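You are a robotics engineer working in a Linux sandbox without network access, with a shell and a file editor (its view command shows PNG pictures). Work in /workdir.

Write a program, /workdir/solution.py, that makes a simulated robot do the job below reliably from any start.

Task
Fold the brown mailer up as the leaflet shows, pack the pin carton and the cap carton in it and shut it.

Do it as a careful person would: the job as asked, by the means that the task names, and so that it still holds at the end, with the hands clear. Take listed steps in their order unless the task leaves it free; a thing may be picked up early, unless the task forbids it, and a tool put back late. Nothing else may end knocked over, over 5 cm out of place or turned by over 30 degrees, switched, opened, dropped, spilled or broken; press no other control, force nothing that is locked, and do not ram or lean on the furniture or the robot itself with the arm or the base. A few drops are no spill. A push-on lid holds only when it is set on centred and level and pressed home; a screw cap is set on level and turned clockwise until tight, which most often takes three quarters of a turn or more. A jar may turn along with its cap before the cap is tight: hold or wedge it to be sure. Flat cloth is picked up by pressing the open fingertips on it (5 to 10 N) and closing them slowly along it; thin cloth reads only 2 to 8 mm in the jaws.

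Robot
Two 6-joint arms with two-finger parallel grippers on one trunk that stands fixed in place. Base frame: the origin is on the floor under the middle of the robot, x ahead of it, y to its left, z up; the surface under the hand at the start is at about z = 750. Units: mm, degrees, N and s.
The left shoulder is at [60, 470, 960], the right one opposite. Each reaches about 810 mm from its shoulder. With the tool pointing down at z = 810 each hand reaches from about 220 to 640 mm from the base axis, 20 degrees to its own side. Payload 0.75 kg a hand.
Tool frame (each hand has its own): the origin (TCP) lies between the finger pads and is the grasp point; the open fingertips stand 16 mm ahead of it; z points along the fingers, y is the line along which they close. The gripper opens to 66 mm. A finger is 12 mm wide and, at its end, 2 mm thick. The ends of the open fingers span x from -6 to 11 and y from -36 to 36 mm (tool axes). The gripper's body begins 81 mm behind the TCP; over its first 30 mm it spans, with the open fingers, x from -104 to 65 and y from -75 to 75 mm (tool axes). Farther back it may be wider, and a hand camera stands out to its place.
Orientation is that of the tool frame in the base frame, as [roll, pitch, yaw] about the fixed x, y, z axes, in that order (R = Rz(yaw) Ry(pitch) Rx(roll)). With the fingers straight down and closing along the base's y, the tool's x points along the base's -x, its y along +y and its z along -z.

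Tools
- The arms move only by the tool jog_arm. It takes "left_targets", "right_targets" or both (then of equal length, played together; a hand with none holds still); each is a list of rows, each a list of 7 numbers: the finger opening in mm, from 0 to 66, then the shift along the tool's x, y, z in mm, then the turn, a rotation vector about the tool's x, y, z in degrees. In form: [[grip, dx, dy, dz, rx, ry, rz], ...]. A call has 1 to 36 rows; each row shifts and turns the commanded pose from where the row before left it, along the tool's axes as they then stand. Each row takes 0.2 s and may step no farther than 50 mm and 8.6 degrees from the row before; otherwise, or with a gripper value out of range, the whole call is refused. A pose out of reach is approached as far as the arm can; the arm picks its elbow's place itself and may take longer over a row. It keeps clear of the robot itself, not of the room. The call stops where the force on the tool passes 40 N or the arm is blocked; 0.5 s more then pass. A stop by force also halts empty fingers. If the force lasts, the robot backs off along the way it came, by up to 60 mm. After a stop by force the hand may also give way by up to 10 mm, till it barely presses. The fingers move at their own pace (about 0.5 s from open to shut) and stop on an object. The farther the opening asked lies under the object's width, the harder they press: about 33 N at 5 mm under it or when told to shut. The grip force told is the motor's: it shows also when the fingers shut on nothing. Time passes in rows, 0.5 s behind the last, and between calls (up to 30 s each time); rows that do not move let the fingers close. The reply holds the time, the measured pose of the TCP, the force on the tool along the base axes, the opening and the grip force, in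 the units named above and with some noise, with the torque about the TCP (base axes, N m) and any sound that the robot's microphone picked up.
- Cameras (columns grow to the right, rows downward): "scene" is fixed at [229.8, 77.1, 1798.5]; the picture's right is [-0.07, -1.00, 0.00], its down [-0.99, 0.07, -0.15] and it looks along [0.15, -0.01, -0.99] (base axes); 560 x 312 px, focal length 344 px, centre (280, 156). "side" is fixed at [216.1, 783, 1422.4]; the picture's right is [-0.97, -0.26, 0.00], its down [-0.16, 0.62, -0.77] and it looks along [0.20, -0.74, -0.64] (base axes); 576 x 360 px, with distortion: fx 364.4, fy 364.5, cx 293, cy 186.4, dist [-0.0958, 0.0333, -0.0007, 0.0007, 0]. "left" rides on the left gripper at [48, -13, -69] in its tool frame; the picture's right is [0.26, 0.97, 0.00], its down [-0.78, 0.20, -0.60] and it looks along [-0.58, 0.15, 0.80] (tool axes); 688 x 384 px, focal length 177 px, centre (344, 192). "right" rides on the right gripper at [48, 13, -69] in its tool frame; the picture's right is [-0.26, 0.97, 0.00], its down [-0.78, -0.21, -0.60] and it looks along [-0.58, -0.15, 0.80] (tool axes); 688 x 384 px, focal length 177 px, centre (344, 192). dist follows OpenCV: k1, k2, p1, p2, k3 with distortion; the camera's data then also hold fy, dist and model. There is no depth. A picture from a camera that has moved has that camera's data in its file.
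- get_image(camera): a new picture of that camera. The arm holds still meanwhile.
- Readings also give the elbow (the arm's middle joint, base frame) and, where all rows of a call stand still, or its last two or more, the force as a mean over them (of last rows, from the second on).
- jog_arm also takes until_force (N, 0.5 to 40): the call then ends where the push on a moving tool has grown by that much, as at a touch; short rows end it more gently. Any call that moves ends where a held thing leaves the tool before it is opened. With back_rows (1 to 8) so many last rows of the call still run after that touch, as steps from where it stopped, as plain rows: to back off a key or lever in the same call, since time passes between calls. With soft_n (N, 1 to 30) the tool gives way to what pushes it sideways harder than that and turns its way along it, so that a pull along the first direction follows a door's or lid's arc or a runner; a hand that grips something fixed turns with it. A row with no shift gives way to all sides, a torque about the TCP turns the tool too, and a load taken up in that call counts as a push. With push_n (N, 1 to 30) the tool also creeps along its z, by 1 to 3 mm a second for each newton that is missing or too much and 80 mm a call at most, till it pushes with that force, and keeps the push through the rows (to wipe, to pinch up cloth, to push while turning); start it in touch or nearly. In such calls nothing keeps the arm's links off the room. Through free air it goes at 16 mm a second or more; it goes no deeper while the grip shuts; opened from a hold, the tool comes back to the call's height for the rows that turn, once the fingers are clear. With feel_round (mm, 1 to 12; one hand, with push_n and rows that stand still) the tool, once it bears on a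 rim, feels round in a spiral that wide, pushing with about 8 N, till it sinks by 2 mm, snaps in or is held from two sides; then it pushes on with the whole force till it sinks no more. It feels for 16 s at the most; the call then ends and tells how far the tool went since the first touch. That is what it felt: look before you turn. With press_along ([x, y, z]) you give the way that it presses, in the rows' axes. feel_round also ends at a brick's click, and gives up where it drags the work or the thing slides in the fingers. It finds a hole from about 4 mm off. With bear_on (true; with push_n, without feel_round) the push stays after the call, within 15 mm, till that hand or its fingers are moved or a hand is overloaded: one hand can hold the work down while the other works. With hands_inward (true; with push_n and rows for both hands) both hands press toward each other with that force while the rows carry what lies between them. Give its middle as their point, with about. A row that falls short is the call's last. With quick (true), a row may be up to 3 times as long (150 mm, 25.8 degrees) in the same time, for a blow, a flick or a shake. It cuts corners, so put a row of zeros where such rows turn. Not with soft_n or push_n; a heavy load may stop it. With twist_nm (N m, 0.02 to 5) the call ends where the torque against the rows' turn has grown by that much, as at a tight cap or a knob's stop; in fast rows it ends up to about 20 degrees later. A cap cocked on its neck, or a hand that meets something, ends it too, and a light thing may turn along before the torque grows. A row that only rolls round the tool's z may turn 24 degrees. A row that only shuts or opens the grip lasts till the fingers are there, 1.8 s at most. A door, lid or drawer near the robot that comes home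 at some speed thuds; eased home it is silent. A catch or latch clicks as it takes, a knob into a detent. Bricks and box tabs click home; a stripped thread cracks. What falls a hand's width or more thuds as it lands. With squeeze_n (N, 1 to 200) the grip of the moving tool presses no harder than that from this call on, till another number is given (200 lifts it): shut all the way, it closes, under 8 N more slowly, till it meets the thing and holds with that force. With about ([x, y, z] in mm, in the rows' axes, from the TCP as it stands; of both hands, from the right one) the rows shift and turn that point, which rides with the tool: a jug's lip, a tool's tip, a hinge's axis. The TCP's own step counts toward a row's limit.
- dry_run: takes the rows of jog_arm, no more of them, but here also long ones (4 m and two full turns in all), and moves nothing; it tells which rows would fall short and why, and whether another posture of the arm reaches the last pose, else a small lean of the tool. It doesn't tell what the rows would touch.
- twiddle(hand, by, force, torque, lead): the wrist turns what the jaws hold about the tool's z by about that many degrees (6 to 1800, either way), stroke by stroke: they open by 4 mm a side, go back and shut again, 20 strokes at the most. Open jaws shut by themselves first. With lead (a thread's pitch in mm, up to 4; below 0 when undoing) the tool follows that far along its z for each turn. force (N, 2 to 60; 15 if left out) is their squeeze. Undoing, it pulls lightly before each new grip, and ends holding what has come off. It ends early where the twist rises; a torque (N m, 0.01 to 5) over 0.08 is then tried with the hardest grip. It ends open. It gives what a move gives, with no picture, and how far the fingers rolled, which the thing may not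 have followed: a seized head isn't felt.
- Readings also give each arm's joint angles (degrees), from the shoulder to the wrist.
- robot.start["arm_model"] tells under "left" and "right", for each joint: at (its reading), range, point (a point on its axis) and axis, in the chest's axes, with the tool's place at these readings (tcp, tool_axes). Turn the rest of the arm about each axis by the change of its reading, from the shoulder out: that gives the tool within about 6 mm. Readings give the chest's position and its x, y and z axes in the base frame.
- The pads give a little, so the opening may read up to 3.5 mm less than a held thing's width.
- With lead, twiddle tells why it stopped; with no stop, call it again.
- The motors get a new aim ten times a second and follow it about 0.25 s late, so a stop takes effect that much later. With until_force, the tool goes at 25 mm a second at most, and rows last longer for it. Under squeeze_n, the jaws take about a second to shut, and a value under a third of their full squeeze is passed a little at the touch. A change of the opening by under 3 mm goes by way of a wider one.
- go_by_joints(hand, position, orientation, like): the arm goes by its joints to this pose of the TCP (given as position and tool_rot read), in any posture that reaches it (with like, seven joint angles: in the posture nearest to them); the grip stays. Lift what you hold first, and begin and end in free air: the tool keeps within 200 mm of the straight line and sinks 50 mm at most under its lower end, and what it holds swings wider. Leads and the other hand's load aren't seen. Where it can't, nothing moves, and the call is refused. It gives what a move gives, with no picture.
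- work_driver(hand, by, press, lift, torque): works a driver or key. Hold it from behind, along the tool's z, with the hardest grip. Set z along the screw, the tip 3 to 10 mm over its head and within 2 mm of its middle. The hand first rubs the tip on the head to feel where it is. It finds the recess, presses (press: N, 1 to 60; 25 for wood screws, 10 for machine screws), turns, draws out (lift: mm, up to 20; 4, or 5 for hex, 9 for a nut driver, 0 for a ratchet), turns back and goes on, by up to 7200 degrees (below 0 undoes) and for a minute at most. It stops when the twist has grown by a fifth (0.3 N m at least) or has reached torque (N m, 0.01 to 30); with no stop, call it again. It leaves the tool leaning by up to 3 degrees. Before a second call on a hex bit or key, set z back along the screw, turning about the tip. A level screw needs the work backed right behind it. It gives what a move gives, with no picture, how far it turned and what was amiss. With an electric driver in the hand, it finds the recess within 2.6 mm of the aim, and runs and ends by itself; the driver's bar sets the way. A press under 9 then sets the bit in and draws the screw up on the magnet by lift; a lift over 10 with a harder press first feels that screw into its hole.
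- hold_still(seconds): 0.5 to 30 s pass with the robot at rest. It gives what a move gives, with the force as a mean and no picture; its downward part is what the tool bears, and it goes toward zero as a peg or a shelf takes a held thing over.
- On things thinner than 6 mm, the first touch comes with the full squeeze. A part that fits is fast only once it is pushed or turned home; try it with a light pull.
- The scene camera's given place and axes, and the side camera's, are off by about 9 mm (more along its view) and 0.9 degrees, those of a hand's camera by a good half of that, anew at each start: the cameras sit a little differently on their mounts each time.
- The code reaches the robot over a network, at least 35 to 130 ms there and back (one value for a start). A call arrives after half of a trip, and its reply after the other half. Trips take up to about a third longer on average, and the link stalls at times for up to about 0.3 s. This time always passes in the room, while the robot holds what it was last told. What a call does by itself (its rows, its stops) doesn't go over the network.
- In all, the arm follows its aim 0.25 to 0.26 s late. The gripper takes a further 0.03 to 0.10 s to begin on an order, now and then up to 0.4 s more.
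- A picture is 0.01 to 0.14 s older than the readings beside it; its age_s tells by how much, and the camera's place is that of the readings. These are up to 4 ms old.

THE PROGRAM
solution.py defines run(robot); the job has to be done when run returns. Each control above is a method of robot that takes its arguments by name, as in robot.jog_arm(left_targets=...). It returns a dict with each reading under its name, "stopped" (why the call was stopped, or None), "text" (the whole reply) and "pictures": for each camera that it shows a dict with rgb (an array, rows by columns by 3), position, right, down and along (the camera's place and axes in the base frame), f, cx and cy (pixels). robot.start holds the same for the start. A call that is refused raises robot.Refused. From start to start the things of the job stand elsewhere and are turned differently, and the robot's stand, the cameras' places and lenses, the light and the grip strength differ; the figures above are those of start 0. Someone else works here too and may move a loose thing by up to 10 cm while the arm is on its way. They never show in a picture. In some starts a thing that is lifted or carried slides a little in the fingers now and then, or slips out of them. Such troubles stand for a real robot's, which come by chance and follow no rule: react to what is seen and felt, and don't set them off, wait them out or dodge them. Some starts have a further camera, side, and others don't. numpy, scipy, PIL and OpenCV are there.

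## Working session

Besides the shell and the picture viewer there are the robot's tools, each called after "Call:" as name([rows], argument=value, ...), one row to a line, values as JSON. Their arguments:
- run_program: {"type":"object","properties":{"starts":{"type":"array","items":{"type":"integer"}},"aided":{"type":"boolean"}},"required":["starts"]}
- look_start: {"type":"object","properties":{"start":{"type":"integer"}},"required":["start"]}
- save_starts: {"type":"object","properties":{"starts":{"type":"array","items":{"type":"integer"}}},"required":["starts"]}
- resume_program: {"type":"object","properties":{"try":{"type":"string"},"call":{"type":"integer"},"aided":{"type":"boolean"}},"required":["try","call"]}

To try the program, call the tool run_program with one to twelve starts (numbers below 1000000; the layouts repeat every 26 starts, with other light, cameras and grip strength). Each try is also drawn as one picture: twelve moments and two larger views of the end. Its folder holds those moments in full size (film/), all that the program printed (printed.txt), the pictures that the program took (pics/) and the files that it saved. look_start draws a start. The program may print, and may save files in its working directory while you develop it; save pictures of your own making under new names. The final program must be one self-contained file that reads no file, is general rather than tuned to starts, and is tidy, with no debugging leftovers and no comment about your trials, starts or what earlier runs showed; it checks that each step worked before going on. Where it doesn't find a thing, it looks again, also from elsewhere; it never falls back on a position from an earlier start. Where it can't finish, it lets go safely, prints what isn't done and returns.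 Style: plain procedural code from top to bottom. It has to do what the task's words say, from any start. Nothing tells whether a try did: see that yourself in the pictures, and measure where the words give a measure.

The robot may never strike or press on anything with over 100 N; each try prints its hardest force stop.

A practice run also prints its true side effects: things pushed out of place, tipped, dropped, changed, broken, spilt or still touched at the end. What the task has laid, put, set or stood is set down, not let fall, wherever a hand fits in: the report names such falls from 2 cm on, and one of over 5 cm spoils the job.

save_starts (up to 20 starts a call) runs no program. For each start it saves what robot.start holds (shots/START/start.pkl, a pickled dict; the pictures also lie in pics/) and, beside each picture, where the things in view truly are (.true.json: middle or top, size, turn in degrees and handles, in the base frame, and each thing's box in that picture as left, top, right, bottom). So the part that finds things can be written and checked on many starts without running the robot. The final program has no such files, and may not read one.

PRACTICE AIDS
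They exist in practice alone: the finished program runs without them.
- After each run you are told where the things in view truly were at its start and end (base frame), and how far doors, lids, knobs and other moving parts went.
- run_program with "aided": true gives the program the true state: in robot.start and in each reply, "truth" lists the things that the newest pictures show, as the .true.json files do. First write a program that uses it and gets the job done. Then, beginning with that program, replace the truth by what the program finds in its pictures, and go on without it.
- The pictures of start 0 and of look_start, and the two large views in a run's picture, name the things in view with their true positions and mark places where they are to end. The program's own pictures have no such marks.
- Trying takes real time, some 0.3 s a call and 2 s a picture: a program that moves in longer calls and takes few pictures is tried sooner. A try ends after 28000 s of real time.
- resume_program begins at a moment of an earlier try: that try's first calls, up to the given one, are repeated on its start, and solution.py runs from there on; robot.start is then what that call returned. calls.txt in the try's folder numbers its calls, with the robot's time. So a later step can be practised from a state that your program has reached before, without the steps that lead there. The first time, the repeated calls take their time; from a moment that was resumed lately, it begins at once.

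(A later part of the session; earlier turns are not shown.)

```bash
cd /workdir; ls; cat mk.sh; cat src/a_core.py
```

```text
__pycache__
mk.sh
pics
runs
shots
solution.py
src
start0
tools
view
#!/bin/bash
cat /workdir/src/[a-y]_*.py /workdir/src/z_dev.py - > /workdir/solution.py; python3 -m py_compile /workdir/solution.py
import numpy as np
import cv2
from scipy.ndimage import map_coordinates
from scipy.optimize import least_squares
from scipy.spatial.transform import Rotation

# ---------------------------------------------------------------- the arms

TABLE = 750.0
UPPER_ARM, FOREARM, HAND = 305.9, 300.0, 199.8
SIDE = {'left': 1, 'right': -1}
OTHER = {'left': 'right', 'right': 'left'}
GIVE = np.array([1.2, 0.22, 0.23, 4.0, 1.2, 4.0])           # degrees a joint yields per N m
UP = np.array([0.0, 0.0, 1.0])
STATE = {}


class Trouble(Exception):
    """A step did not work."""


def turn(vector):
    return Rotation.from_rotvec(np.array(vector, float), degrees=True).as_matrix()


def turn_of(matrix):
    return Rotation.from_matrix(matrix).as_rotvec(degrees=True)


def heading(degrees):
    return np.array([np.cos(np.radians(degrees)), np.sin(np.radians(degrees)), 0.0])


def shoulder(hand):
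    return np.array([60.0, 470.0 * SIDE[hand], 960.0])


def forward(hand, q):
    """TCP pose at the joint angles q, with a point on each joint's axis and the axis itself."""
    waist = turn([0, 0, q[0]])
    elbow = shoulder(hand) + UPPER_ARM * (waist @ turn([0, q[1] + 11.31 - 90, 0]))[:, 0]
    fore = waist @ turn([0, q[1] + q[2] - 90, 0])
    wrist = elbow + FOREARM * fore[:, 0]
    rolled = fore @ turn([q[3], 0, 0])
    end = rolled @ turn([0, q[4], 0]) @ turn([q[5], 0, 0])
    points = np.array([shoulder(hand), shoulder(hand), elbow, wrist, wrist, wrist])
    axes = np.array([UP, waist[:, 1], waist[:, 1], fore[:, 0], rolled[:, 1], end[:, 0]])
    return wrist + HAND * end[:, 0], np.stack([-end[:, 2], end[:, 1], end[:, 0]], 1), points, axes


def inverse(hand, position, rotation):
    """Joint angles for a TCP pose, elbow up and wrist bent down."""
    wrist = position - HAND * rotation[:, 2] - shoulder(hand)
    reach = min(np.linalg.norm(wrist), UPPER_ARM + FOREARM - 0.01)
    rise = np.degrees(np.arctan2(wrist[2], np.hypot(wrist[0], wrist[1])))
    upper = rise + np.degrees(np.arccos((UPPER_ARM ** 2 + reach ** 2 - FOREARM ** 2) / (2 * UPPER_ARM * reach)))
    lower = rise - np.degrees(np.arccos((FOREARM ** 2 + reach ** 2 - UPPER_ARM ** 2) / (2 * FOREARM * reach)))
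    waist = np.degrees(np.arctan2(wrist[1], wrist[0]))
    m = (turn([0, 0, waist]) @ turn([0, -lower, 0])).T @ np.stack([rotation[:, 2], rotation[:, 1], -rotation[:, 0]], 1)
    bends = np.degrees([np.arctan2(m[1, 0], -m[2, 0]), np.arccos(np.clip(m[0, 0], -1, 1)), np.arctan2(m[0, 1], m[0, 2])])
    return np.array([waist, 90 - 11.31 - upper, upper + 11.31 - lower, *bends])


def slack(hand, q):
    """How far each joint sags from its aim under the arm's weight, and how far it trails when moving, in degrees."""
    position, _, points, axes = forward(hand, q)
    elbow, wrist = points[2], points[3]
    weights = [(7.8, (points[0] + elbow) / 2), (7.4, (elbow + wrist) / 2), (7.8, (wrist + position) / 2 - 15 * axes[5])]
    at_shoulder, at_elbow = (sum(weight * np.cross(UP, centre - points[joint]) @ axes[joint] / 1000
                                 for weight, centre in weights[joint - 1:]) for joint in (1, 2))
    return (np.array([0, 0.171 * at_shoulder, 0.15 * at_elbow, 0, 0.05, 0]),
            np.array([0.25, 0.1 * at_shoulder, 0.15 * at_elbow, 0.12, 0.12, 0.3]))


def comfortable(q):
    return q[1] < 68 and 22 < q[2] < 172 and abs(q[3]) < 168 and 10 < q[4] < 120 and abs(q[5]) < 168


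def read_pose(hand):
    reply = STATE['reply']
    return np.array(reply[hand + '_position']), Rotation.from_euler('xyz', reply[hand + '_tool_rot'], degrees=True).as_matrix()


def true_joints(hand):
    return inverse(hand, *read_pose(hand)) + STATE[hand]['offsets']


def to_base(point):
    x, y, yaw = STATE['box']
    return np.array([x, y, TABLE]) + turn([0, 0, yaw]) @ np.array(point, float)


def to_box(point):
    x, y, yaw = STATE['box']
    return turn([0, 0, -yaw]) @ (np.array(point, float) - [x, y, TABLE])


def box_axes():
    return turn([0, 0, STATE['box'][2]])


def tilted(towards, lean, camera=180):
    """Tool orientation in the mailer's axes: camera towards one heading, then the body leaning towards another."""
    x = heading(camera)
    return turn(lean * heading(towards + 90)) @ np.stack([x, np.cross(x, UP), -UP], 1)


def fingertip(finger, grip):
    """The end of one finger (finger is +1 or -1 along the tool's y), or the point between both (0), in tool axes."""
    return np.array([3.0, finger * (grip / 2 + 1), 16.0])


def where(hand, finger=0):
    """Where a fingertip is now, in the mailer's frame."""
    position, rotation = forward(hand, true_joints(hand))[:2]
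    return to_box(position + rotation @ fingertip(finger, STATE['reply'][hand + '_grip_width']))


def felt(hand):
    return box_axes().T @ np.array(STATE['reply'][hand + '_ft_force'])


def jump(hand, point, rotation, finger=0):
    """Go by the joints, through free air, to put a fingertip at a point of the mailer's frame."""
    arm = STATE[hand]
    rotation = box_axes() @ rotation
    position = to_base(point) - rotation @ fingertip(finger, arm['grip'])
    q = inverse(hand, position, rotation)
    q = q - arm['offsets'] - slack(hand, q)[0]
    aim = forward(hand, q)[:2]
    flip = -SIDE[hand]
    STATE['reply'] = STATE['robot'].go_by_joints(
        hand=hand, position=aim[0].tolist(), orientation=Rotation.from_matrix(aim[1]).as_euler('xyz', degrees=True).tolist(),
        like=[float(v) for v in (flip * q[0], q[1], 0, q[2], flip * q[3], q[4], flip * q[5])])
    arm.update(aim=aim, goal=(position, rotation), push=np.zeros(3))
    if STATE['reply']['stopped']:
        stopped(hand)


def stopped(hand):
    """After a stop the robot aims at where its hands are."""
    for each in SIDE:
        STATE[each].update(aim=read_pose(each), goal=forward(each, true_joints(each))[:2], push=np.zeros(3))
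    raise Trouble('the %s hand was stopped: %s' % (hand, STATE['reply']['stopped']))


def way(point=None, rotation=None, grip=None, push=None):
    """A waypoint in the mailer's frame; what is left out stays as it was. push is the force to exert there."""
    return point, rotation, grip, push


def move(hand, ways, finger=0, pace=20.0):
    """Lead a fingertip through the waypoints, pace mm a row, making up for the joints' sag, friction and give."""
    arm = STATE[hand]
    position, rotation = arm['goal']
    grip, push = arm['grip'], arm['push']
    stations = []
    for point, new_rotation, new_grip, new_push in ways:
        start = position + rotation @ fingertip(finger, grip)
        shift = np.zeros(3) if point is None else to_base(point) - start
        twist = np.zeros(3) if new_rotation is None else turn_of(box_axes() @ new_rotation @ rotation.T)
        widen = 0 if new_grip is None else new_grip - grip
        more = np.zeros(3) if new_push is None else box_axes() @ np.array(new_push, float) - push
        count = int(np.ceil(max(np.linalg.norm(shift) / pace, np.linalg.norm(twist) / min(6, pace / 1.5),
                                np.linalg.norm(more) / 4, abs(widen) / (pace if finger else 30), 0.1)))
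        for share in np.arange(1, count + 1) / count:
            turned = turn(share * twist) @ rotation
            tip = start + share * shift
            stations.append((tip - turned @ fingertip(finger, grip + share * widen), turned, grip + share * widen, push + share * more, tip))
        position, rotation, grip, push = stations[-1][:4]
    before = true_joints(hand)
    last = inverse(hand, *arm['goal'])
    drive = np.zeros(6)
    aims = []
    for position, rotation, grip, push, tip in stations:
        q = inverse(hand, position, rotation)
        if not comfortable(q):
            raise Trouble('the %s hand cannot reach there' % hand)
        points, axes = forward(hand, q)[2:]
        drive = np.clip(drive + (q - (last if arm['push'].any() else before)) / 0.12, -1, 1)
        sag, trail = slack(hand, q)
        rest = q - arm['offsets'] - sag + GIVE * (np.cross(tip - points, push) * axes).sum(1) / 1000
        aims.append((rest + drive * trail, grip))
        before = last = q
    aims += [aims[-1], (rest, grip)]
    rows = []
    aim = arm['aim']
    for q, opening in aims:
        target = forward(hand, q)[:2]
        shift, twist = target[0] - aim[0], turn_of(aim[1].T @ target[1])
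        parts = int(max(np.linalg.norm(shift) / 48, np.linalg.norm(twist) / 8.4)) + 1
        for part in range(parts):
            rows.append([float(v) for v in (opening, *((aim[1] @ turn(twist * part / parts)).T @ shift / parts), *(twist / parts))])
        aim = target
    free = not push.any() and not arm['push'].any()
    arm.update(aim=aim, goal=(position, rotation), grip=grip, push=push)
    for start in range(0, len(rows), 36):
        STATE['reply'] = STATE['robot'].jog_arm(**{hand + '_targets': rows[start:start + 36]})
        if STATE['reply']['stopped']:
            stopped(hand)
    return true_joints(hand) - before, drive


def pause(seconds):
    STATE['reply'] = STATE['robot'].hold_still(seconds=seconds)


def wake(robot):
    STATE.clear()
    STATE.update(robot=robot, reply=robot.start, box=np.zeros(3), angles={})
    for hand in SIDE:
        STATE[hand] = dict(offsets=np.zeros(6), mount=np.zeros(6), aim=read_pose(hand), goal=read_pose(hand),
                           grip=66.0, push=np.zeros(3))
```

```bash
cd /workdir; cat src/b_see.py
```

```text
# ---------------------------------------------------------------- the mailer's shape
# Its frame: the origin under the middle of the floor, a towards the lid, b to the left, z up.

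CARD = 2.6
OUTLINES = {
    'floor': [(-51.5, -88.2), (51.5, -88.2), (51.5, 88.2), (-51.5, 88.2)],
    'front wall': [(-51.5, 84.8), (-110.4, 84.8), (-110.4, 9), (-104, 7), (-100.5, 0), (-104, -7), (-110.4, -9),
                   (-110.4, -84.8), (-51.5, -84.8)],
    'back wall': [(51.5, -84.8), (110.4, -84.8), (110.4, 84.8), (51.5, 84.8)],
    'lid': [(110.4, -76.9), (210, -76.9), (210, 76.9), (110.4, 76.9)],
    'tuck flap': [(210, -73), (247, -73), (258, -68), (263, -57), (263, 57), (258, 68), (247, 73), (210, 73)],
}
HINGES = {'front wall': ('floor', 0, -51.5), 'back wall': ('floor', 0, 51.5), 'lid': ('back wall', 0, 110.4),
          'tuck flap': ('lid', 0, 210.0)}                 # parent, the axis across the crease, the crease's place
SIDE_PARTS = {
    'wing': ('lid', 76.9, [(114, 76.9), (203, 76.9), (203, 81), (186, 126), (160, 126), (140, 116), (124, 101), (114, 84)]),
    'back ear': ('back wall', 84.8, [(54.5, 84.8), (108.5, 84.8), (107, 104), (92, 130.6), (58, 130.6), (54.5, 126)]),
    'front ear': ('front wall', 84.8, [(-54.5, 84.8), (-108.5, 84.8), (-107, 104), (-92, 130.6), (-58, 130.6), (-54.5, 126)]),
    'outer wall': ('floor', 88.2, [(-51.5, 88.2), (51.5, 88.2), (51.5, 147.3), (-51.5, 147.3)]),
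    'wall top': ('outer wall', 147.3, [(-48.5, 147.3), (48.5, 147.3), (48.5, 154), (-48.5, 154)]),
    'inner wall': ('wall top', 154.0, [(-48.5, 154), (48.5, 154), (46.3, 210), (10, 210), (9, 212.4),
                                       (-9, 212.4), (-10, 210), (-46.3, 210)]),
}
for _side, _sign in SIDE.items():
    for _name, (_parent, _crease, _outline) in SIDE_PARTS.items():
        OUTLINES[_side + ' ' + _name] = [(a, _sign * b) for a, b in _outline]
        HINGES[_side + ' ' + _name] = (_side + ' ' + _parent if _parent in SIDE_PARTS else _parent, 1, _sign * _crease)


def edge_samples(outline):
    """Points along both rims of a panel, and the rim's direction at each."""
    corners = np.array(outline, float)
    points, directions = [], []
    for first, second in zip(corners, np.roll(corners, -1, 0)):
        length = np.linalg.norm(second - first)
        count = max(1, int(length / 4))
        for share in (np.arange(count) + 0.5) / count:
            for z in (0, CARD):
                points.append([*(first + share * (second - first)), z])
                directions.append([*((second - first) / length), 0])
    return np.array(points), np.array(directions)


SAMPLES = {name: edge_samples(outline) for name, outline in OUTLINES.items()}


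def panel_poses(angles):
    poses = {'floor': (np.eye(3), np.zeros(3))}
    for name, (parent, across, crease) in HINGES.items():
        angle = np.radians(angles.get(name, 0.0)) * np.sign(crease)
        fold = np.eye(3)
        fold[across, across] = fold[2, 2] = np.cos(angle)
        fold[2, across], fold[across, 2] = np.sin(angle), -np.sin(angle)
        pivot = np.array([0, 0, CARD / 2])
        pivot[across] = crease
        rotation, origin = poses[parent]
        poses[name] = (rotation @ fold, origin + rotation @ (pivot - fold @ pivot))
    return poses


def rim_points(angles, along=0.0):
    poses = panel_poses(angles)
    return np.vstack([(points + along * directions) @ poses[name][0].T + poses[name][1]
                      for name, (points, directions) in SAMPLES.items()])


# ---------------------------------------------------------------- seeing

def take(name):
    """A picture: brown is about 1 on card and 0 on the table, clear is 0 where the black robot hides the view."""
    picture = STATE['robot'].get_image(camera=name)['pictures'][name]
    return prepare(name, picture)


def prepare(name, picture):
    smooth = cv2.GaussianBlur(picture['rgb'].astype(np.float32), (0, 0), 0.7) + 6
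    warmth = np.log(smooth[..., 0] / smooth[..., 2])
    light = smooth.max(2)
    counts, edges = np.histogram(warmth[light > 80], np.arange(-0.4, 1.2, 0.02))
    counts = np.convolve(counts, [1, 2, 3, 2, 1], 'same')
    grey = edges[np.argmax(np.sqrt(counts[:-18] * (counts[18:] + 0.002 * counts.max())) * (counts[:-18] + 1) ** 0.1)] + 0.01
    view = dict(name=name, brown=(warmth - grey) / 0.36, clear=(light > 50).astype(np.float32), smooth=smooth,
                axes=np.stack([picture['right'], picture['down'], picture['along']], 1), place=np.array(picture['position']),
                lens=(picture['f'], picture['cx'] - 0.5, picture['cy'] - 0.5))
    if name in SIDE:
        place, axes = STATE[name]['camera']
        rotation = view['axes'] @ axes.T
        view['joints'] = inverse(name, view['place'] - rotation @ place, Rotation.from_matrix(rotation).as_matrix())
    return view


def camera_of(view, box, offsets=None, mount=None):
    """The camera's axes, place and lens in the frame of a mailer that lies at box = (x, y, yaw)."""
    axes, place = view['axes'], view['place']
    if view['name'] in SIDE:
        arm = STATE[view['name']]
        mount = arm['mount'] if mount is None else mount
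        position, rotation = forward(view['name'], view['joints'] + (arm['offsets'] if offsets is None else offsets))[:2]
        axes, place = rotation @ arm['camera'][1] @ turn(mount[3:]), position + rotation @ (arm['camera'][0] + mount[:3])
    back = turn([0, 0, -box[2]])
    return back @ axes, back @ (place - [box[0], box[1], TABLE]), view['lens']


def nudged(camera, by):
    return turn(by[3:6]) @ camera[0], camera[1] + by[:3], camera[2]


def project(camera, points):
    axes, place, (focal, column, row) = camera
    seen = (points - place) @ axes
    return np.array([column, row]) + focal * seen[..., :2] / np.maximum(seen[..., 2:], 8), seen[..., 2]


def sample(image, pixels):
    return map_coordinates(image, [pixels[..., 1], pixels[..., 0]], order=1)


def silhouette(camera, angles, shape):
    poses = panel_poses(angles)
    mask = np.zeros(shape, np.uint8)
    for name, outline in OUTLINES.items():
        corners = np.array(outline, float)
        rim = np.vstack([np.linspace(a, b, 4, endpoint=False) for a, b in zip(corners, np.roll(corners, -1, 0))])
        for z in (0, CARD / 2, CARD):
            pixels = project(camera, np.c_[rim, np.full(len(rim), z)] @ poses[name][0].T + poses[name][1])[0]
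            cv2.fillPoly(mask, [np.round(np.clip(pixels, -4000, 4000) * 8).astype(np.int32)], 1, shift=3)
    return mask.astype(np.float32)


def rim_matches(view, camera, angles, reach):
    """Pair the model's outline with the nearest card-to-table edges of the picture, within reach pixels."""
    pixels, depth = project(camera, rim_points(angles))
    tangent = project(camera, rim_points(angles, 1.0))[0] - pixels
    normal = tangent[:, ::-1] * [1, -1] / (np.linalg.norm(tangent, axis=1, keepdims=True) + 1e-9)
    mask = silhouette(camera, angles, view['brown'].shape)
    step = sample(mask, pixels - 1.6 * normal) - sample(mask, pixels + 1.6 * normal)
    normal *= np.where(step < 0, -1, 1)[:, None]
    outer = np.nonzero((np.abs(step) > 0.6) & (depth > 20) & (sample(mask, pixels + 5 * normal) < 0.3)
                       & (sample(mask, pixels - 4 * normal) > 0.7))[0]
    span = np.arange(-reach - 3, reach + 5)
    lines = pixels[outer, None] + span[None, :, None] * normal[outer, None]
    brown, clear = sample(view['brown'], lines), sample(view['clear'], lines) > 0.9
    k = np.arange(3, len(span) - 4)
    edge = ((brown[:, k] >= 0.5) & (brown[:, k + 1] < 0.5) & (brown[:, k - 2] > 0.65) & (brown[:, k - 2] < 1.7)
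            & (brown[:, k + 3] < 0.4) & clear[:, k - 2] & clear[:, k] & clear[:, k + 1] & clear[:, k + 3])
    offset = span[k] + (brown[:, k] - 0.5) / np.maximum(brown[:, k] - brown[:, k + 1], 1e-6)
    nearest = np.argmin(np.where(edge, np.abs(offset), 1e9), 1)
    rows = np.arange(len(outer))
    found = edge[rows, nearest]
    index = outer[found]
    visible = clear[:, reach] & clear[:, reach + 6]
    return index, normal[index], pixels[index] + offset[rows, nearest][found, None] * normal[index], outer[visible]


def misses(camera, points, matches):
    index, normal, pixels = matches[:3]
    return ((project(camera, points[index])[0] - pixels) * normal).sum(1)


def fit_outline(views, model, spread, reaches=(30, 22, 16, 11, 8, 6, 4, 3, 3)):
    """Adjust the parameters of model(x) -> (cameras, angles), each within about its spread, to the pictures' edges."""
    spread = np.array(spread, float)
    x = np.zeros(len(spread))
    for reach in reaches:
        cameras, angles = model(x * spread)
        matches = [rim_matches(view, camera, angles, reach) for view, camera in zip(views, cameras)]

        def errors(trial):
            cameras, angles = model(trial * spread)
            points = rim_points(angles)
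            return np.concatenate([misses(camera, points, each) for camera, each in zip(cameras, matches)])

        error = errors(x)
        slopes = np.stack([(errors(x + 0.01 * unit) - error) * 100 for unit in np.eye(len(x))], 1)
        step, scale = np.zeros(len(x)), max(1.0, reach / 4)
        for _ in range(4):
            weights = 1 / (1 + ((error + slopes @ step) / scale) ** 2) / (3 * scale) ** 2
            information = slopes.T @ (slopes * weights[:, None]) + np.eye(len(x))
            step = -np.linalg.solve(information, slopes.T @ (weights * error) + x)
        x = x + step
    doubt = np.sqrt(np.diag(np.linalg.inv(information))) * spread
    share = len(error) / max(40, sum(len(each[3]) for each in matches))
    return x * spread, doubt, share, matches


def plan_view(view, image, height, cell, centre, size):
    """An image laid out on a level plane of the base frame: rows run along x, columns along y."""
    steps = (np.arange(size) - size // 2) * cell
    x, y = np.meshgrid(centre[0] + steps, centre[1] + steps, indexing='ij')
    pixels, depth = project(camera_of(view, np.zeros(3)), np.stack([x, y, np.full(x.shape, height)], -1))
    return sample(image, pixels) * (depth > 20)


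def find_blank(view):
    """Search a picture for the flat blank; gives (x, y, yaw) and how well it matches."""
    votes = np.where((view['brown'] > 0.5) & (view['brown'] < 1.6), 1.0, -1.0) * view['clear']
    plan = plan_view(view, votes, CARD, 4.0, (370, 0), 271).astype(np.float32)
    best = (-1e9, None)
    for yaw in range(-60, 61, 3):
        shape = np.zeros((151, 151), np.float32)
        for outline in OUTLINES.values():
            corners = np.array(outline) @ turn([0, 0, yaw])[:2, :2].T / 4 + 75
            cv2.fillPoly(shape, [np.round(corners[:, ::-1] * 8).astype(np.int32)], 1, shift=3)
        scores = cv2.matchTemplate(plan, 1.5 * shape - 0.5 * cv2.dilate(shape, np.ones((11, 11))), cv2.TM_CCORR) / shape.sum()
        row, column = np.unravel_index(np.argmax(scores), scores.shape)
        if scores[row, column] > best[0]:
            best = (scores[row, column], np.array([370 + 4.0 * (row - 60), 4.0 * (column - 60), yaw]))
    return best[1], best[0]


def sight_blank(view):
    """The flat blank's place as one picture gives it, and that picture's edge matches; None if it is not seen well."""
    box, score = find_blank(view)
    camera = camera_of(view, box)
    _, _, share, matches = fit_outline([view], lambda x: ([nudged(camera, x)], {}), [15, 15, 12, 4, 4, 4],
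                                       (40, 30, 22, 16, 11, 8, 6, 4, 3, 3))
    return (box, matches[0]) if score > 0.2 and share > 0.65 and len(matches[0][0]) > 100 else None


def solve_calibration(sightings):
    """Fit the blank's place and each arm's joint offsets and camera mount; gives each picture's mean miss."""
    spread = np.array([100, 100, 30] + [1.5, 1, 1, 4, 2, 3, 5, 5, 5, 0.6, 0.6, 0.6] * 2, float)
    start = np.r_[np.median([box for _, box, _ in sightings], 0), np.zeros(24)]
    points = rim_points({})

    def errors(x):
        own = {'left': x[3:15], 'right': x[15:]}
        return [misses(camera_of(view, x[:3], own[view['name']][:6], own[view['name']][6:]), points, matches)
                for view, _, matches in sightings]

    x = least_squares(lambda x: np.concatenate([each / 8 for each in errors(x)] + [(x - start) / spread]), start, x_scale=spread).x
    STATE['box'] = x[:3]
    STATE['left'].update(offsets=x[3:9], mount=x[9:15])
    STATE['right'].update(offsets=x[15:21], mount=x[21:])
    return [np.abs(each).mean() for each in errors(x)]


def note_cameras():
    for hand in SIDE:
        picture = STATE['robot'].start['pictures'][hand]
        position, rotation = read_pose(hand)
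        axes = np.stack([picture['right'], picture['down'], picture['along']], 1)
        STATE[hand]['camera'] = (rotation.T @ (np.array(picture['position']) - position), rotation.T @ axes)


def rest(hand):
    """Take a hand up and out to its own side."""
    box, STATE['box'] = STATE['box'], np.zeros(3)
    try:
        jump(hand, (330, 330 * SIDE[hand], 200), tilted(0, 0))
    finally:
        STATE['box'] = box


def calibrate():
    """Look at the flat blank from several postures of each arm, to learn where it lies and how the arms misread."""
    postures = [((-60, 30, 130), 0, 0, 180), ((-30, 150, 75), 90, 45, 180), ((-30, 40, 100), 135, 35, 180),
                ((0, 120, 105), 0, 0, 90), ((0, 100, 85), 90, 40, 90)]
    guess = np.array([350.0, 0, 0])
    sightings = []
    for hand, side in SIDE.items():
        rest(OTHER[hand])
        for (a, b, z), towards, lean, camera in postures:
            STATE['box'] = np.array([np.clip(guess[0], 330, 400), side * max(side * guess[1], -20), 0])
            jump(hand, (a, side * b, z), tilted(side * towards, lean, side * camera))
            view = take(hand)
            sighting = sight_blank(view)
            if sighting:
                sightings.append((view, *sighting))
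                guess = sighting[0]
    for _ in range(3):
        if min(sum(view['name'] == hand for view, _, _ in sightings) for hand in SIDE) < 4:
            return False
        miss = solve_calibration(sightings)
        if max(miss) < 1.5:
            return True
        del sightings[int(np.argmax(miss))]
    return False
```

```bash
cd /workdir; cat src/c_fold.py; cat src/z_dev.py; cat tools/v.py; cat tools/clear.py; tail -60 solution.py
```

```text
# ---------------------------------------------------------------- folding

def on_flap(crease, outwards, radius, angle, behind=0.0):
    """A point of a flap that is hinged on the table at crease and lay towards outwards; behind is off its outer face."""
    out, angle = heading(outwards), np.radians(angle)
    return (np.array([*crease, CARD / 2]) + radius * (np.cos(angle) * out + np.sin(angle) * UP)
            + behind * (np.sin(angle) * out - np.cos(angle) * UP))


def hold(hand, spot, rotation, force=16):
    """Press the shut fingers on the card, so that it stays put while the other hand folds."""
    back = -rotation[:, 2]
    spot = np.array([*spot, CARD])
    move(hand, [way(spot + 30 * UP, rotation, 0)], pace=35)
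    move(hand, [way(spot + 6 * UP)], pace=12)
    move(hand, [way(spot, push=-force * UP)], pace=3)


def let_go(hand, rise=40):
    move(hand, [way(push=np.zeros(3)), way(where(hand) + rise * UP)], pace=12)


def peel(hand, crease, outwards, length, rotation, top):
    """Lift a flat flap by friction: the lower fingertip slides along the table, leans on its edge and rises."""
    out = heading(outwards)
    finger = -1 if rotation[2, 1] > 0 else 1
    edge = np.array([*crease, 1.0]) + (length + 1) * out
    move(hand, [way(edge + 10 * out + 30 * UP, rotation, 66)], finger, pace=35)
    move(hand, [way(edge + 10 * out + 6 * UP)], finger, pace=12)
    move(hand, [way(edge + 9 * out, push=-3 * UP)], finger, pace=3)
    bias = (where(hand, finger)[2] - 1) * UP
    move(hand, [way(edge + bias, push=-2 * UP - 1.5 * out), way(push=-1.5 * UP - 7 * out)], finger, pace=3)
    tell('edge', hand, finger)
    move(hand, [way(edge + bias + 4 * UP, push=-7 * out)], finger, pace=1)
    move(hand, [way(on_flap(crease, outwards, length + 1, angle) + bias, push=on_flap((0, 0), outwards, -7, angle) - CARD / 2 * UP)
                for angle in range(8, top + 1, 4)], finger, pace=2)
    tell('lift', hand, finger)
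    return finger


def handle(panel, point, inwards, angles, flip=1):
    """The pose of a hand that pinches a panel at a point of the flat blank, fingers pointing towards inwards."""
    rotation, origin = panel_poses(angles)[panel]
    along = heading(inwards)
    return rotation @ [*point, CARD / 2] + origin, rotation @ np.stack([np.cross(flip * UP, along), flip * UP, along], 1)


# ================= development only
import pickle, glob
np.set_printoptions(suppress=True, precision=1, linewidth=150)
DEV = dict(n=0, log=[], truth={})
class Proxy:
    def __init__(s, r): s.r = r; s.start = r.start; s.Refused = r.Refused
    def __getattr__(s, k):
        def call(**kw):
            r = getattr(s.r, k)(**kw); DEV['n'] += 1
            DEV['truth'] = {t['name']: t for t in r.get('truth', [])} or DEV['truth']
            if k == 'get_image':
                pickle.dump((r, {a: b for a, b in STATE.items() if a not in ('robot', 'reply')}), open('p%d_%s.pkl' % (DEV['n'], kw['camera']), 'wb'))
            else:
                snd = [l for l in r['text'].split('\n') if 'sound' in l.lower() or 'heard' in l.lower()]
                if snd: print('   #', DEV['n'], *snd)
                DEV['log'].append((DEV['n'], k, {h: dict(STATE[h]) for h in SIDE}, {a: b for a, b in r.items() if a not in ('pictures', 'text')}))
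            return r
        return call
SH = {'left':'L','right':'R','front':'f','back':'b','outer':'out','inner':'in','wall':'','ear':'e','top':'top','lid':'lid','wing':'w','tuck':'tuck','flap':''}
def f0(v, n=0): return '(' + ' '.join('%.*f' % (n, x) for x in v) + ')'
def parts():
    o = []; s = ''
    for n, t in DEV['truth'].items():
        if 'now' in t and abs(t['now']) > 1: o.append(''.join(SH[w] for w in n.split()[2:]) + '=%d' % round(t['now']))
        elif n == 'brown mailer':
            q = to_box(t['centre']); s = '[%d %d %d y%d%s] ' % (round(q[0]), round(q[1]), round(q[2]), round(t['yaw'] + 90 - STATE['box'][2]), ' t%d' % t['tilt'] if t['tilt'] > 1 else '')
    return s + ' '.join(sorted(o))
def tell(tag='', h=None, finger=0):
    s = '%d %s' % (DEV['n'], tag)
    if h:
        p, R = STATE[h]['goal']; g = to_box(p + R @ fingertip(finger, STATE[h]['grip'])); w = where(h, finger)
        s += ' %s%s e%s F%s' % (h[0], f0(w), f0(w - g, 1), f0(felt(h)))
        if STATE[h]['grip'] < STATE['reply'][h + '_grip_width'] - 1: s += ' g%.1f' % STATE['reply'][h + '_grip_width']
    print(s, parts())
def ang(n): return DEV['truth'].get('brown mailer '+n,{}).get('now',-999)
def pic(c, tag=''):
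    STATE['robot'].get_image(camera=c); tell('pic ' + c + ' ' + tag)
def mark(name):
    pickle.dump(({a: b for a, b in STATE.items() if a not in ('robot', 'reply')}, DEV['n']), open('mark_%s.pkl' % name, 'wb')); print('== mark', name, 'call', DEV['n'])
def resume(robot, run, name):
    st, DEV['n'] = pickle.load(open(glob.glob('/workdir/runs/%03d_*/mark_%s.pkl' % (run, name))[0], 'rb'))
    STATE.update(st); STATE.update(robot=Proxy(robot), reply=robot.start); DEV['truth'] = {t['name']: t for t in robot.start.get('truth', [])}
def begin(robot):
    wake(Proxy(robot)); note_cameras(); DEV['truth'] = {t['name']: t for t in robot.start.get('truth', [])}
def run(robot):
    try: trial(robot)
    except Trouble as e: print('TROUBLE', e); tell()
    finally: pickle.dump(DEV['log'], open('log.pkl', 'wb'))
import sys,glob,cv2,numpy as np
# v.py run [cols] [scale] names...   names: call numbers of pics or f<k> for film frames
run=glob.glob(f'/workdir/runs/{int(sys.argv[1]):03d}_*')[0]; cols=int(sys.argv[2]); sc=float(sys.argv[3])
import pickle
ims=[]
for n in sys.argv[4:]:
    crop=None
    if ':' in n: n,c=n.split(':'); crop=[int(x) for x in c.split(',')]
    if n[0]=='f': im=cv2.imread(glob.glob(f'{run}/film/{int(n[1:]):02d}_*')[0])
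    else:
        r=pickle.load(open(glob.glob(f'{run}/p{n}_*.pkl')[0],'rb'))[0]; im=list(r['pictures'].values())[0]['rgb'][:,:,::-1].copy()
        im=(255*(im/255.)**0.8).astype(np.uint8)
    if crop: im=im[crop[1]:crop[3],crop[0]:crop[2]]; im=cv2.resize(im,None,fx=600/im.shape[1],fy=600/im.shape[1],interpolation=cv2.INTER_CUBIC)
    im=cv2.resize(im,None,fx=sc,fy=sc,interpolation=cv2.INTER_CUBIC if sc>1 else cv2.INTER_AREA)
    cv2.putText(im,n,(3,16),0,0.6,(0,255,255),2); ims.append(im)
h=max(x.shape[0] for x in ims); w=max(x.shape[1] for x in ims); rows=-(-len(ims)//cols)
M=np.zeros((h*rows,w*cols,3),np.uint8)
for k,x in enumerate(ims): M[k//cols*h:k//cols*h+x.shape[0],k%cols*w:k%cols*w+x.shape[1]]=x
cv2.imwrite('/workdir/view/a.png',M)
exec(open('/workdir/src/a_core.py').read()); exec(open('/workdir/src/b_see.py').read())
np.set_printoptions(suppress=True,precision=0,linewidth=150)
def boxpts(x,y,z,st=6):
    g=[np.linspace(a,b,max(2,int(abs(b-a)/st)+1)) for a,b in(x,y,z)]; return np.stack(np.meshgrid(*g),-1).reshape(-1,3)
def body(g):
    B={}
    for s in(1,-1):
        P=np.vstack([boxpts((np.interp(z,[-52,16],[-25,0]),np.interp(z,[-52,-35,16],[28,20,9])),(s*(g/2+np.interp(z,[-50,16],[6,0])),s*(g/2+np.interp(z,[-55,-20,16],[27,17,2]))),(z,z),4) for z in range(-72,17,4)])
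        B['f%+d'%s]=P[P[:,2]<-4]; B['t%+d'%s]=P[P[:,2]>=-4]
    B['rail']=boxpts((-20,22),(-76,76),(-102,-72)); B['cam']=boxpts((22,65),(-22,22),(-92,-72)); B['dummy']=boxpts((-110,-62),(-22,22),(-138,-93))
    B['motor']=boxpts((-62,28),(-32,32),(-160,-100),10)
    return B
def plate_dist(P,outline):
    o=np.array(outline,float); a=o; b=np.roll(o,-1,0); d=b-a; q=P[:,None,:2]-a
    t=np.clip((q*d).sum(-1)/(d*d).sum(-1),0,1); e=np.linalg.norm(q-t[...,None]*d,axis=-1).min(1)
    cr=((a[:,1]>P[:,None,1])!=(b[:,1]>P[:,None,1]))&(P[:,None,0]<a[:,0]+d[:,0]*(P[:,None,1]-a[:,1])/np.where(d[:,1]==0,1e-9,d[:,1]))
    return np.hypot(np.where(cr.sum(1)%2,0,e),np.maximum(np.abs(P[:,2]-1.3)-1.3,0))
def A(**k):
    n={'f':'front wall','b':'back wall','lid':'lid','tuck':'tuck flap'}; o={}
    for s in('left','right'):
        for a,b in dict(w='wing',be='back ear',fe='front ear',out='outer wall',top='wall top',inn='inner wall').items(): n[s[0].upper()+a]=s+' '+b
    for a,v in k.items():
        for t in([a] if a in n else['L'+a,'R'+a]): o[n[t]]=v
    return o
def placed(point,R,grip,finger): 
    p=np.array(point,float)-R@fingertip(finger,grip); return p,{k:v@R.T+p for k,v in body(grip).items()}
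def check(tag,hand,point,R,grip=0,finger=0,ang={},other=None,xs=((345,0,0),(406,0,0)),lim=10):
    p,B=placed(point,R,grip,finger); s=tag+' '
    for bx in xs:
        STATE['box']=np.array(bx,float); q=inverse(hand,to_base(p),box_axes()@R); s+=('' if comfortable(q) else 'BAD')+str(q[1:])
    poses=panel_poses(ang); hits=[]
    for k,P in B.items():
        act=k[0]=='t' and (finger==0 or int(k[1:])==finger)
        if P[:,2].min()<lim and not act: hits.append('%s/table %d'%(k,P[:,2].min()))
        W=P@turn([0,0,xs[0][2]]).T+[xs[0][0],0,0]; d=np.hypot(np.maximum(W[:,0]-140,0),np.maximum(W[:,2]-85,0)).min()
        if d<lim+10: hits.append('%s/robot %d'%(k,d))
        for n,o in OUTLINES.items():
            if poses[n][0][2,2]>.999 and abs(poses[n][1][2])<1: continue
            d=plate_dist((P-poses[n][1])@poses[n][0],o).min()
            if d<lim and not (act and d>2): hits.append('%s/%s %d'%(k,n.replace('left ','L').replace('right ','R'),d))
    if other:
        from scipy.spatial import cKDTree
        d=cKDTree(np.vstack(list(placed(*other)[1].values()))).query(np.vstack(list(B.values())))[0].min(); 
        if d<60: hits.append('other %d'%d)
    print(s,'; '.join(hits))
def arc(hinge,d,r,th,off=0):
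    th=np.radians(th); d=np.array([*d,0.]); return np.array([*hinge,1.3])+r*(np.cos(th)*d+np.sin(th)*UP)+off*(np.sin(th)*d-np.cos(th)*UP)
def signed(P,poses,names):
    return min(plate_dist((P-poses[n][1])@poses[n][0],OUTLINES[n]).min() for n in names)
def scan(tag,hand,cases,azs,leans,cams,grip=0,finger=0,skip=(),xs=((345,0,0),(406,0,0)),top=4,other=None,cap=30):
    """cases: list of (point, angles)"""
    from scipy.spatial import cKDTree
    B=body(grip); P0=np.vstack([v[::3] for k,v in B.items() if k[0]!='t' or (finger and int(k[1:])!=finger)]); out=[]
    Pt=np.vstack([v[::3] for k,v in B.items() if k[0] not in 'tf'])
    T=cKDTree(np.vstack(list(placed(*other)[1].values()))) if other else None
    for az in azs:
      for l in leans:
        for c in cams:
            R=tilted(az,l,c); m=cap; ok=True
            for point,ang in cases:
                p=np.array(point,float)-R@fingertip(finger,grip)
                for bx in xs:
                    STATE['box']=np.array(bx,float); q=inverse(hand,to_base(p),box_axes()@R); ok&=comfortable(q) and q[4]>18 and q[2]>32
                if not ok: break
                P=P0@R.T+p; poses=panel_poses(ang); names=[n for n in OUTLINES if n not in skip and not(poses[n][0][2,2]>.999 and abs(poses[n][1][2])<1)]
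                W=P+[xs[0][0],0,0]
                m=min(m,(Pt@R.T+p)[:,2].min()-3,np.hypot(np.maximum(W[:,0]-140,0),np.maximum(W[:,2]-85,0)).min()-5,signed(P,poses,names) if names else 99,T.query(P)[0].min()-10 if T else 99)
            if ok: out.append((round(m),az,l,c))
    print(tag,sorted(out,key=lambda x:(-x[0],x[2]))[:top])
            DEV['truth'] = {t['name']: t for t in r.get('truth', [])} or DEV['truth']
            if k == 'get_image':
                pickle.dump((r, {a: b for a, b in STATE.items() if a not in ('robot', 'reply')}), open('p%d_%s.pkl' % (DEV['n'], kw['camera']), 'wb'))
            else:
                snd = [l for l in r['text'].split('\n') if 'sound' in l.lower() or 'heard' in l.lower()]
                if snd: print('   #', DEV['n'], *snd)
                DEV['log'].append((DEV['n'], k, {h: dict(STATE[h]) for h in SIDE}, {a: b for a, b in r.items() if a not in ('pictures', 'text')}))
            return r
        return call
SH = {'left':'L','right':'R','front':'f','back':'b','outer':'out','inner':'in','wall':'','ear':'e','top':'top','lid':'lid','wing':'w','tuck':'tuck','flap':''}
def f0(v, n=0): return '(' + ' '.join('%.*f' % (n, x) for x in v) + ')'
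def parts():
    o = []; s = ''
    for n, t in DEV['truth'].items():
        if 'now' in t and abs(t['now']) > 1: o.append(''.join(SH[w] for w in n.split()[2:]) + '=%d' % round(t['now']))
        elif n == 'brown mailer':
            q = to_box(t['centre']); s = '[%d %d %d y%d%s] ' % (round(q[0]), round(q[1]), round(q[2]), round(t['yaw'] + 90 - STATE['box'][2]), ' t%d' % t['tilt'] if t['tilt'] > 1 else '')
    return s + ' '.join(sorted(o))
def tell(tag='', h=None, finger=0):
    s = '%d %s' % (DEV['n'], tag)
    if h:
        p, R = STATE[h]['goal']; g = to_box(p + R @ fingertip(finger, STATE[h]['grip'])); w = where(h, finger)
        s += ' %s%s e%s F%s' % (h[0], f0(w), f0(w - g, 1), f0(felt(h)))
        if STATE[h]['grip'] < STATE['reply'][h + '_grip_width'] - 1: s += ' g%.1f' % STATE['reply'][h + '_grip_width']
    print(s, parts())
def ang(n): return DEV['truth'].get('brown mailer '+n,{}).get('now',-999)
def pic(c, tag=''):
    STATE['robot'].get_image(camera=c); tell('pic ' + c + ' ' + tag)
def mark(name):
    pickle.dump(({a: b for a, b in STATE.items() if a not in ('robot', 'reply')}, DEV['n']), open('mark_%s.pkl' % name, 'wb')); print('== mark', name, 'call', DEV['n'])
def resume(robot, run, name):
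    st, DEV['n'] = pickle.load(open(glob.glob('/workdir/runs/%03d_*/mark_%s.pkl' % (run, name))[0], 'rb'))
    STATE.update(st); STATE.update(robot=Proxy(robot), reply=robot.start); DEV['truth'] = {t['name']: t for t in robot.start.get('truth', [])}
def begin(robot):
    wake(Proxy(robot)); note_cameras(); DEV['truth'] = {t['name']: t for t in robot.start.get('truth', [])}
def run(robot):
    try: trial(robot)
    except Trouble as e: print('TROUBLE', e); tell()
    finally: pickle.dump(DEV['log'], open('log.pkl', 'wb'))
def trial(robot):
    resume(robot,17,'cal')
    rest('right')
    jump('left',(150,60,90),tilted(90,40))
    hold('left',(168,20),tilted(90,40),18)
    R=tilted(-90,35); h='right'
    jump(h,(173,-160,70),R,-1); pic(h)
    f=peel(h,(175,-76.9),-90,49.5,R,44)
    pause(2)
    move(h,[way(push=(0,0,0))],f,8); move(h,[way((173,-140,30)),way((170,-142,4),tilted(-90,45),44)],f,10); tell('off',h,f)
    if ang('right lid wing')<10: return
    move(h,[way((170,-115,2)),way((170,-95,4)),way((170,-86,7))],f,4); tell('under',h,f)
    move(h,[way(grip=10)],f,6); p,R=handle('right wing',(170,-87),90,{'right wing':45}); move(h,[way(p,R,0)],0,5); pause(.5); tell('clamp',h); print(STATE['reply']['right_grip_width'])
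    let_go('left',110); jump('left',(-28,55,110),tilted(150,48,-90)); hold('left',(-28,55),tilted(150,48,-90)); tell('hold','left')
    pic(h); mark('wing')
    def at(b): return way(*handle('right wing',(170,-87),90,{'back wall':b,'lid':np.interp(b,[100,140],[0,-25]),'right wing':np.interp(b,[0,70],[45,0])}))
    for lo,hi in((5,30),(35,70),(75,110),(115,140)):
        move(h,[at(b) for b in range(lo,hi+1,5)],pace=11); tell('th%d'%hi,h)
    pic('side'); pause(8); tell('held',h)
    move(h,[at(b) for b in range(135,80,-5)],pace=11); tell('back',h)
    move(h,[way(grip=40),way((60,-170,125))]); pic('side'); tell('hold','left'); mark('back')
```

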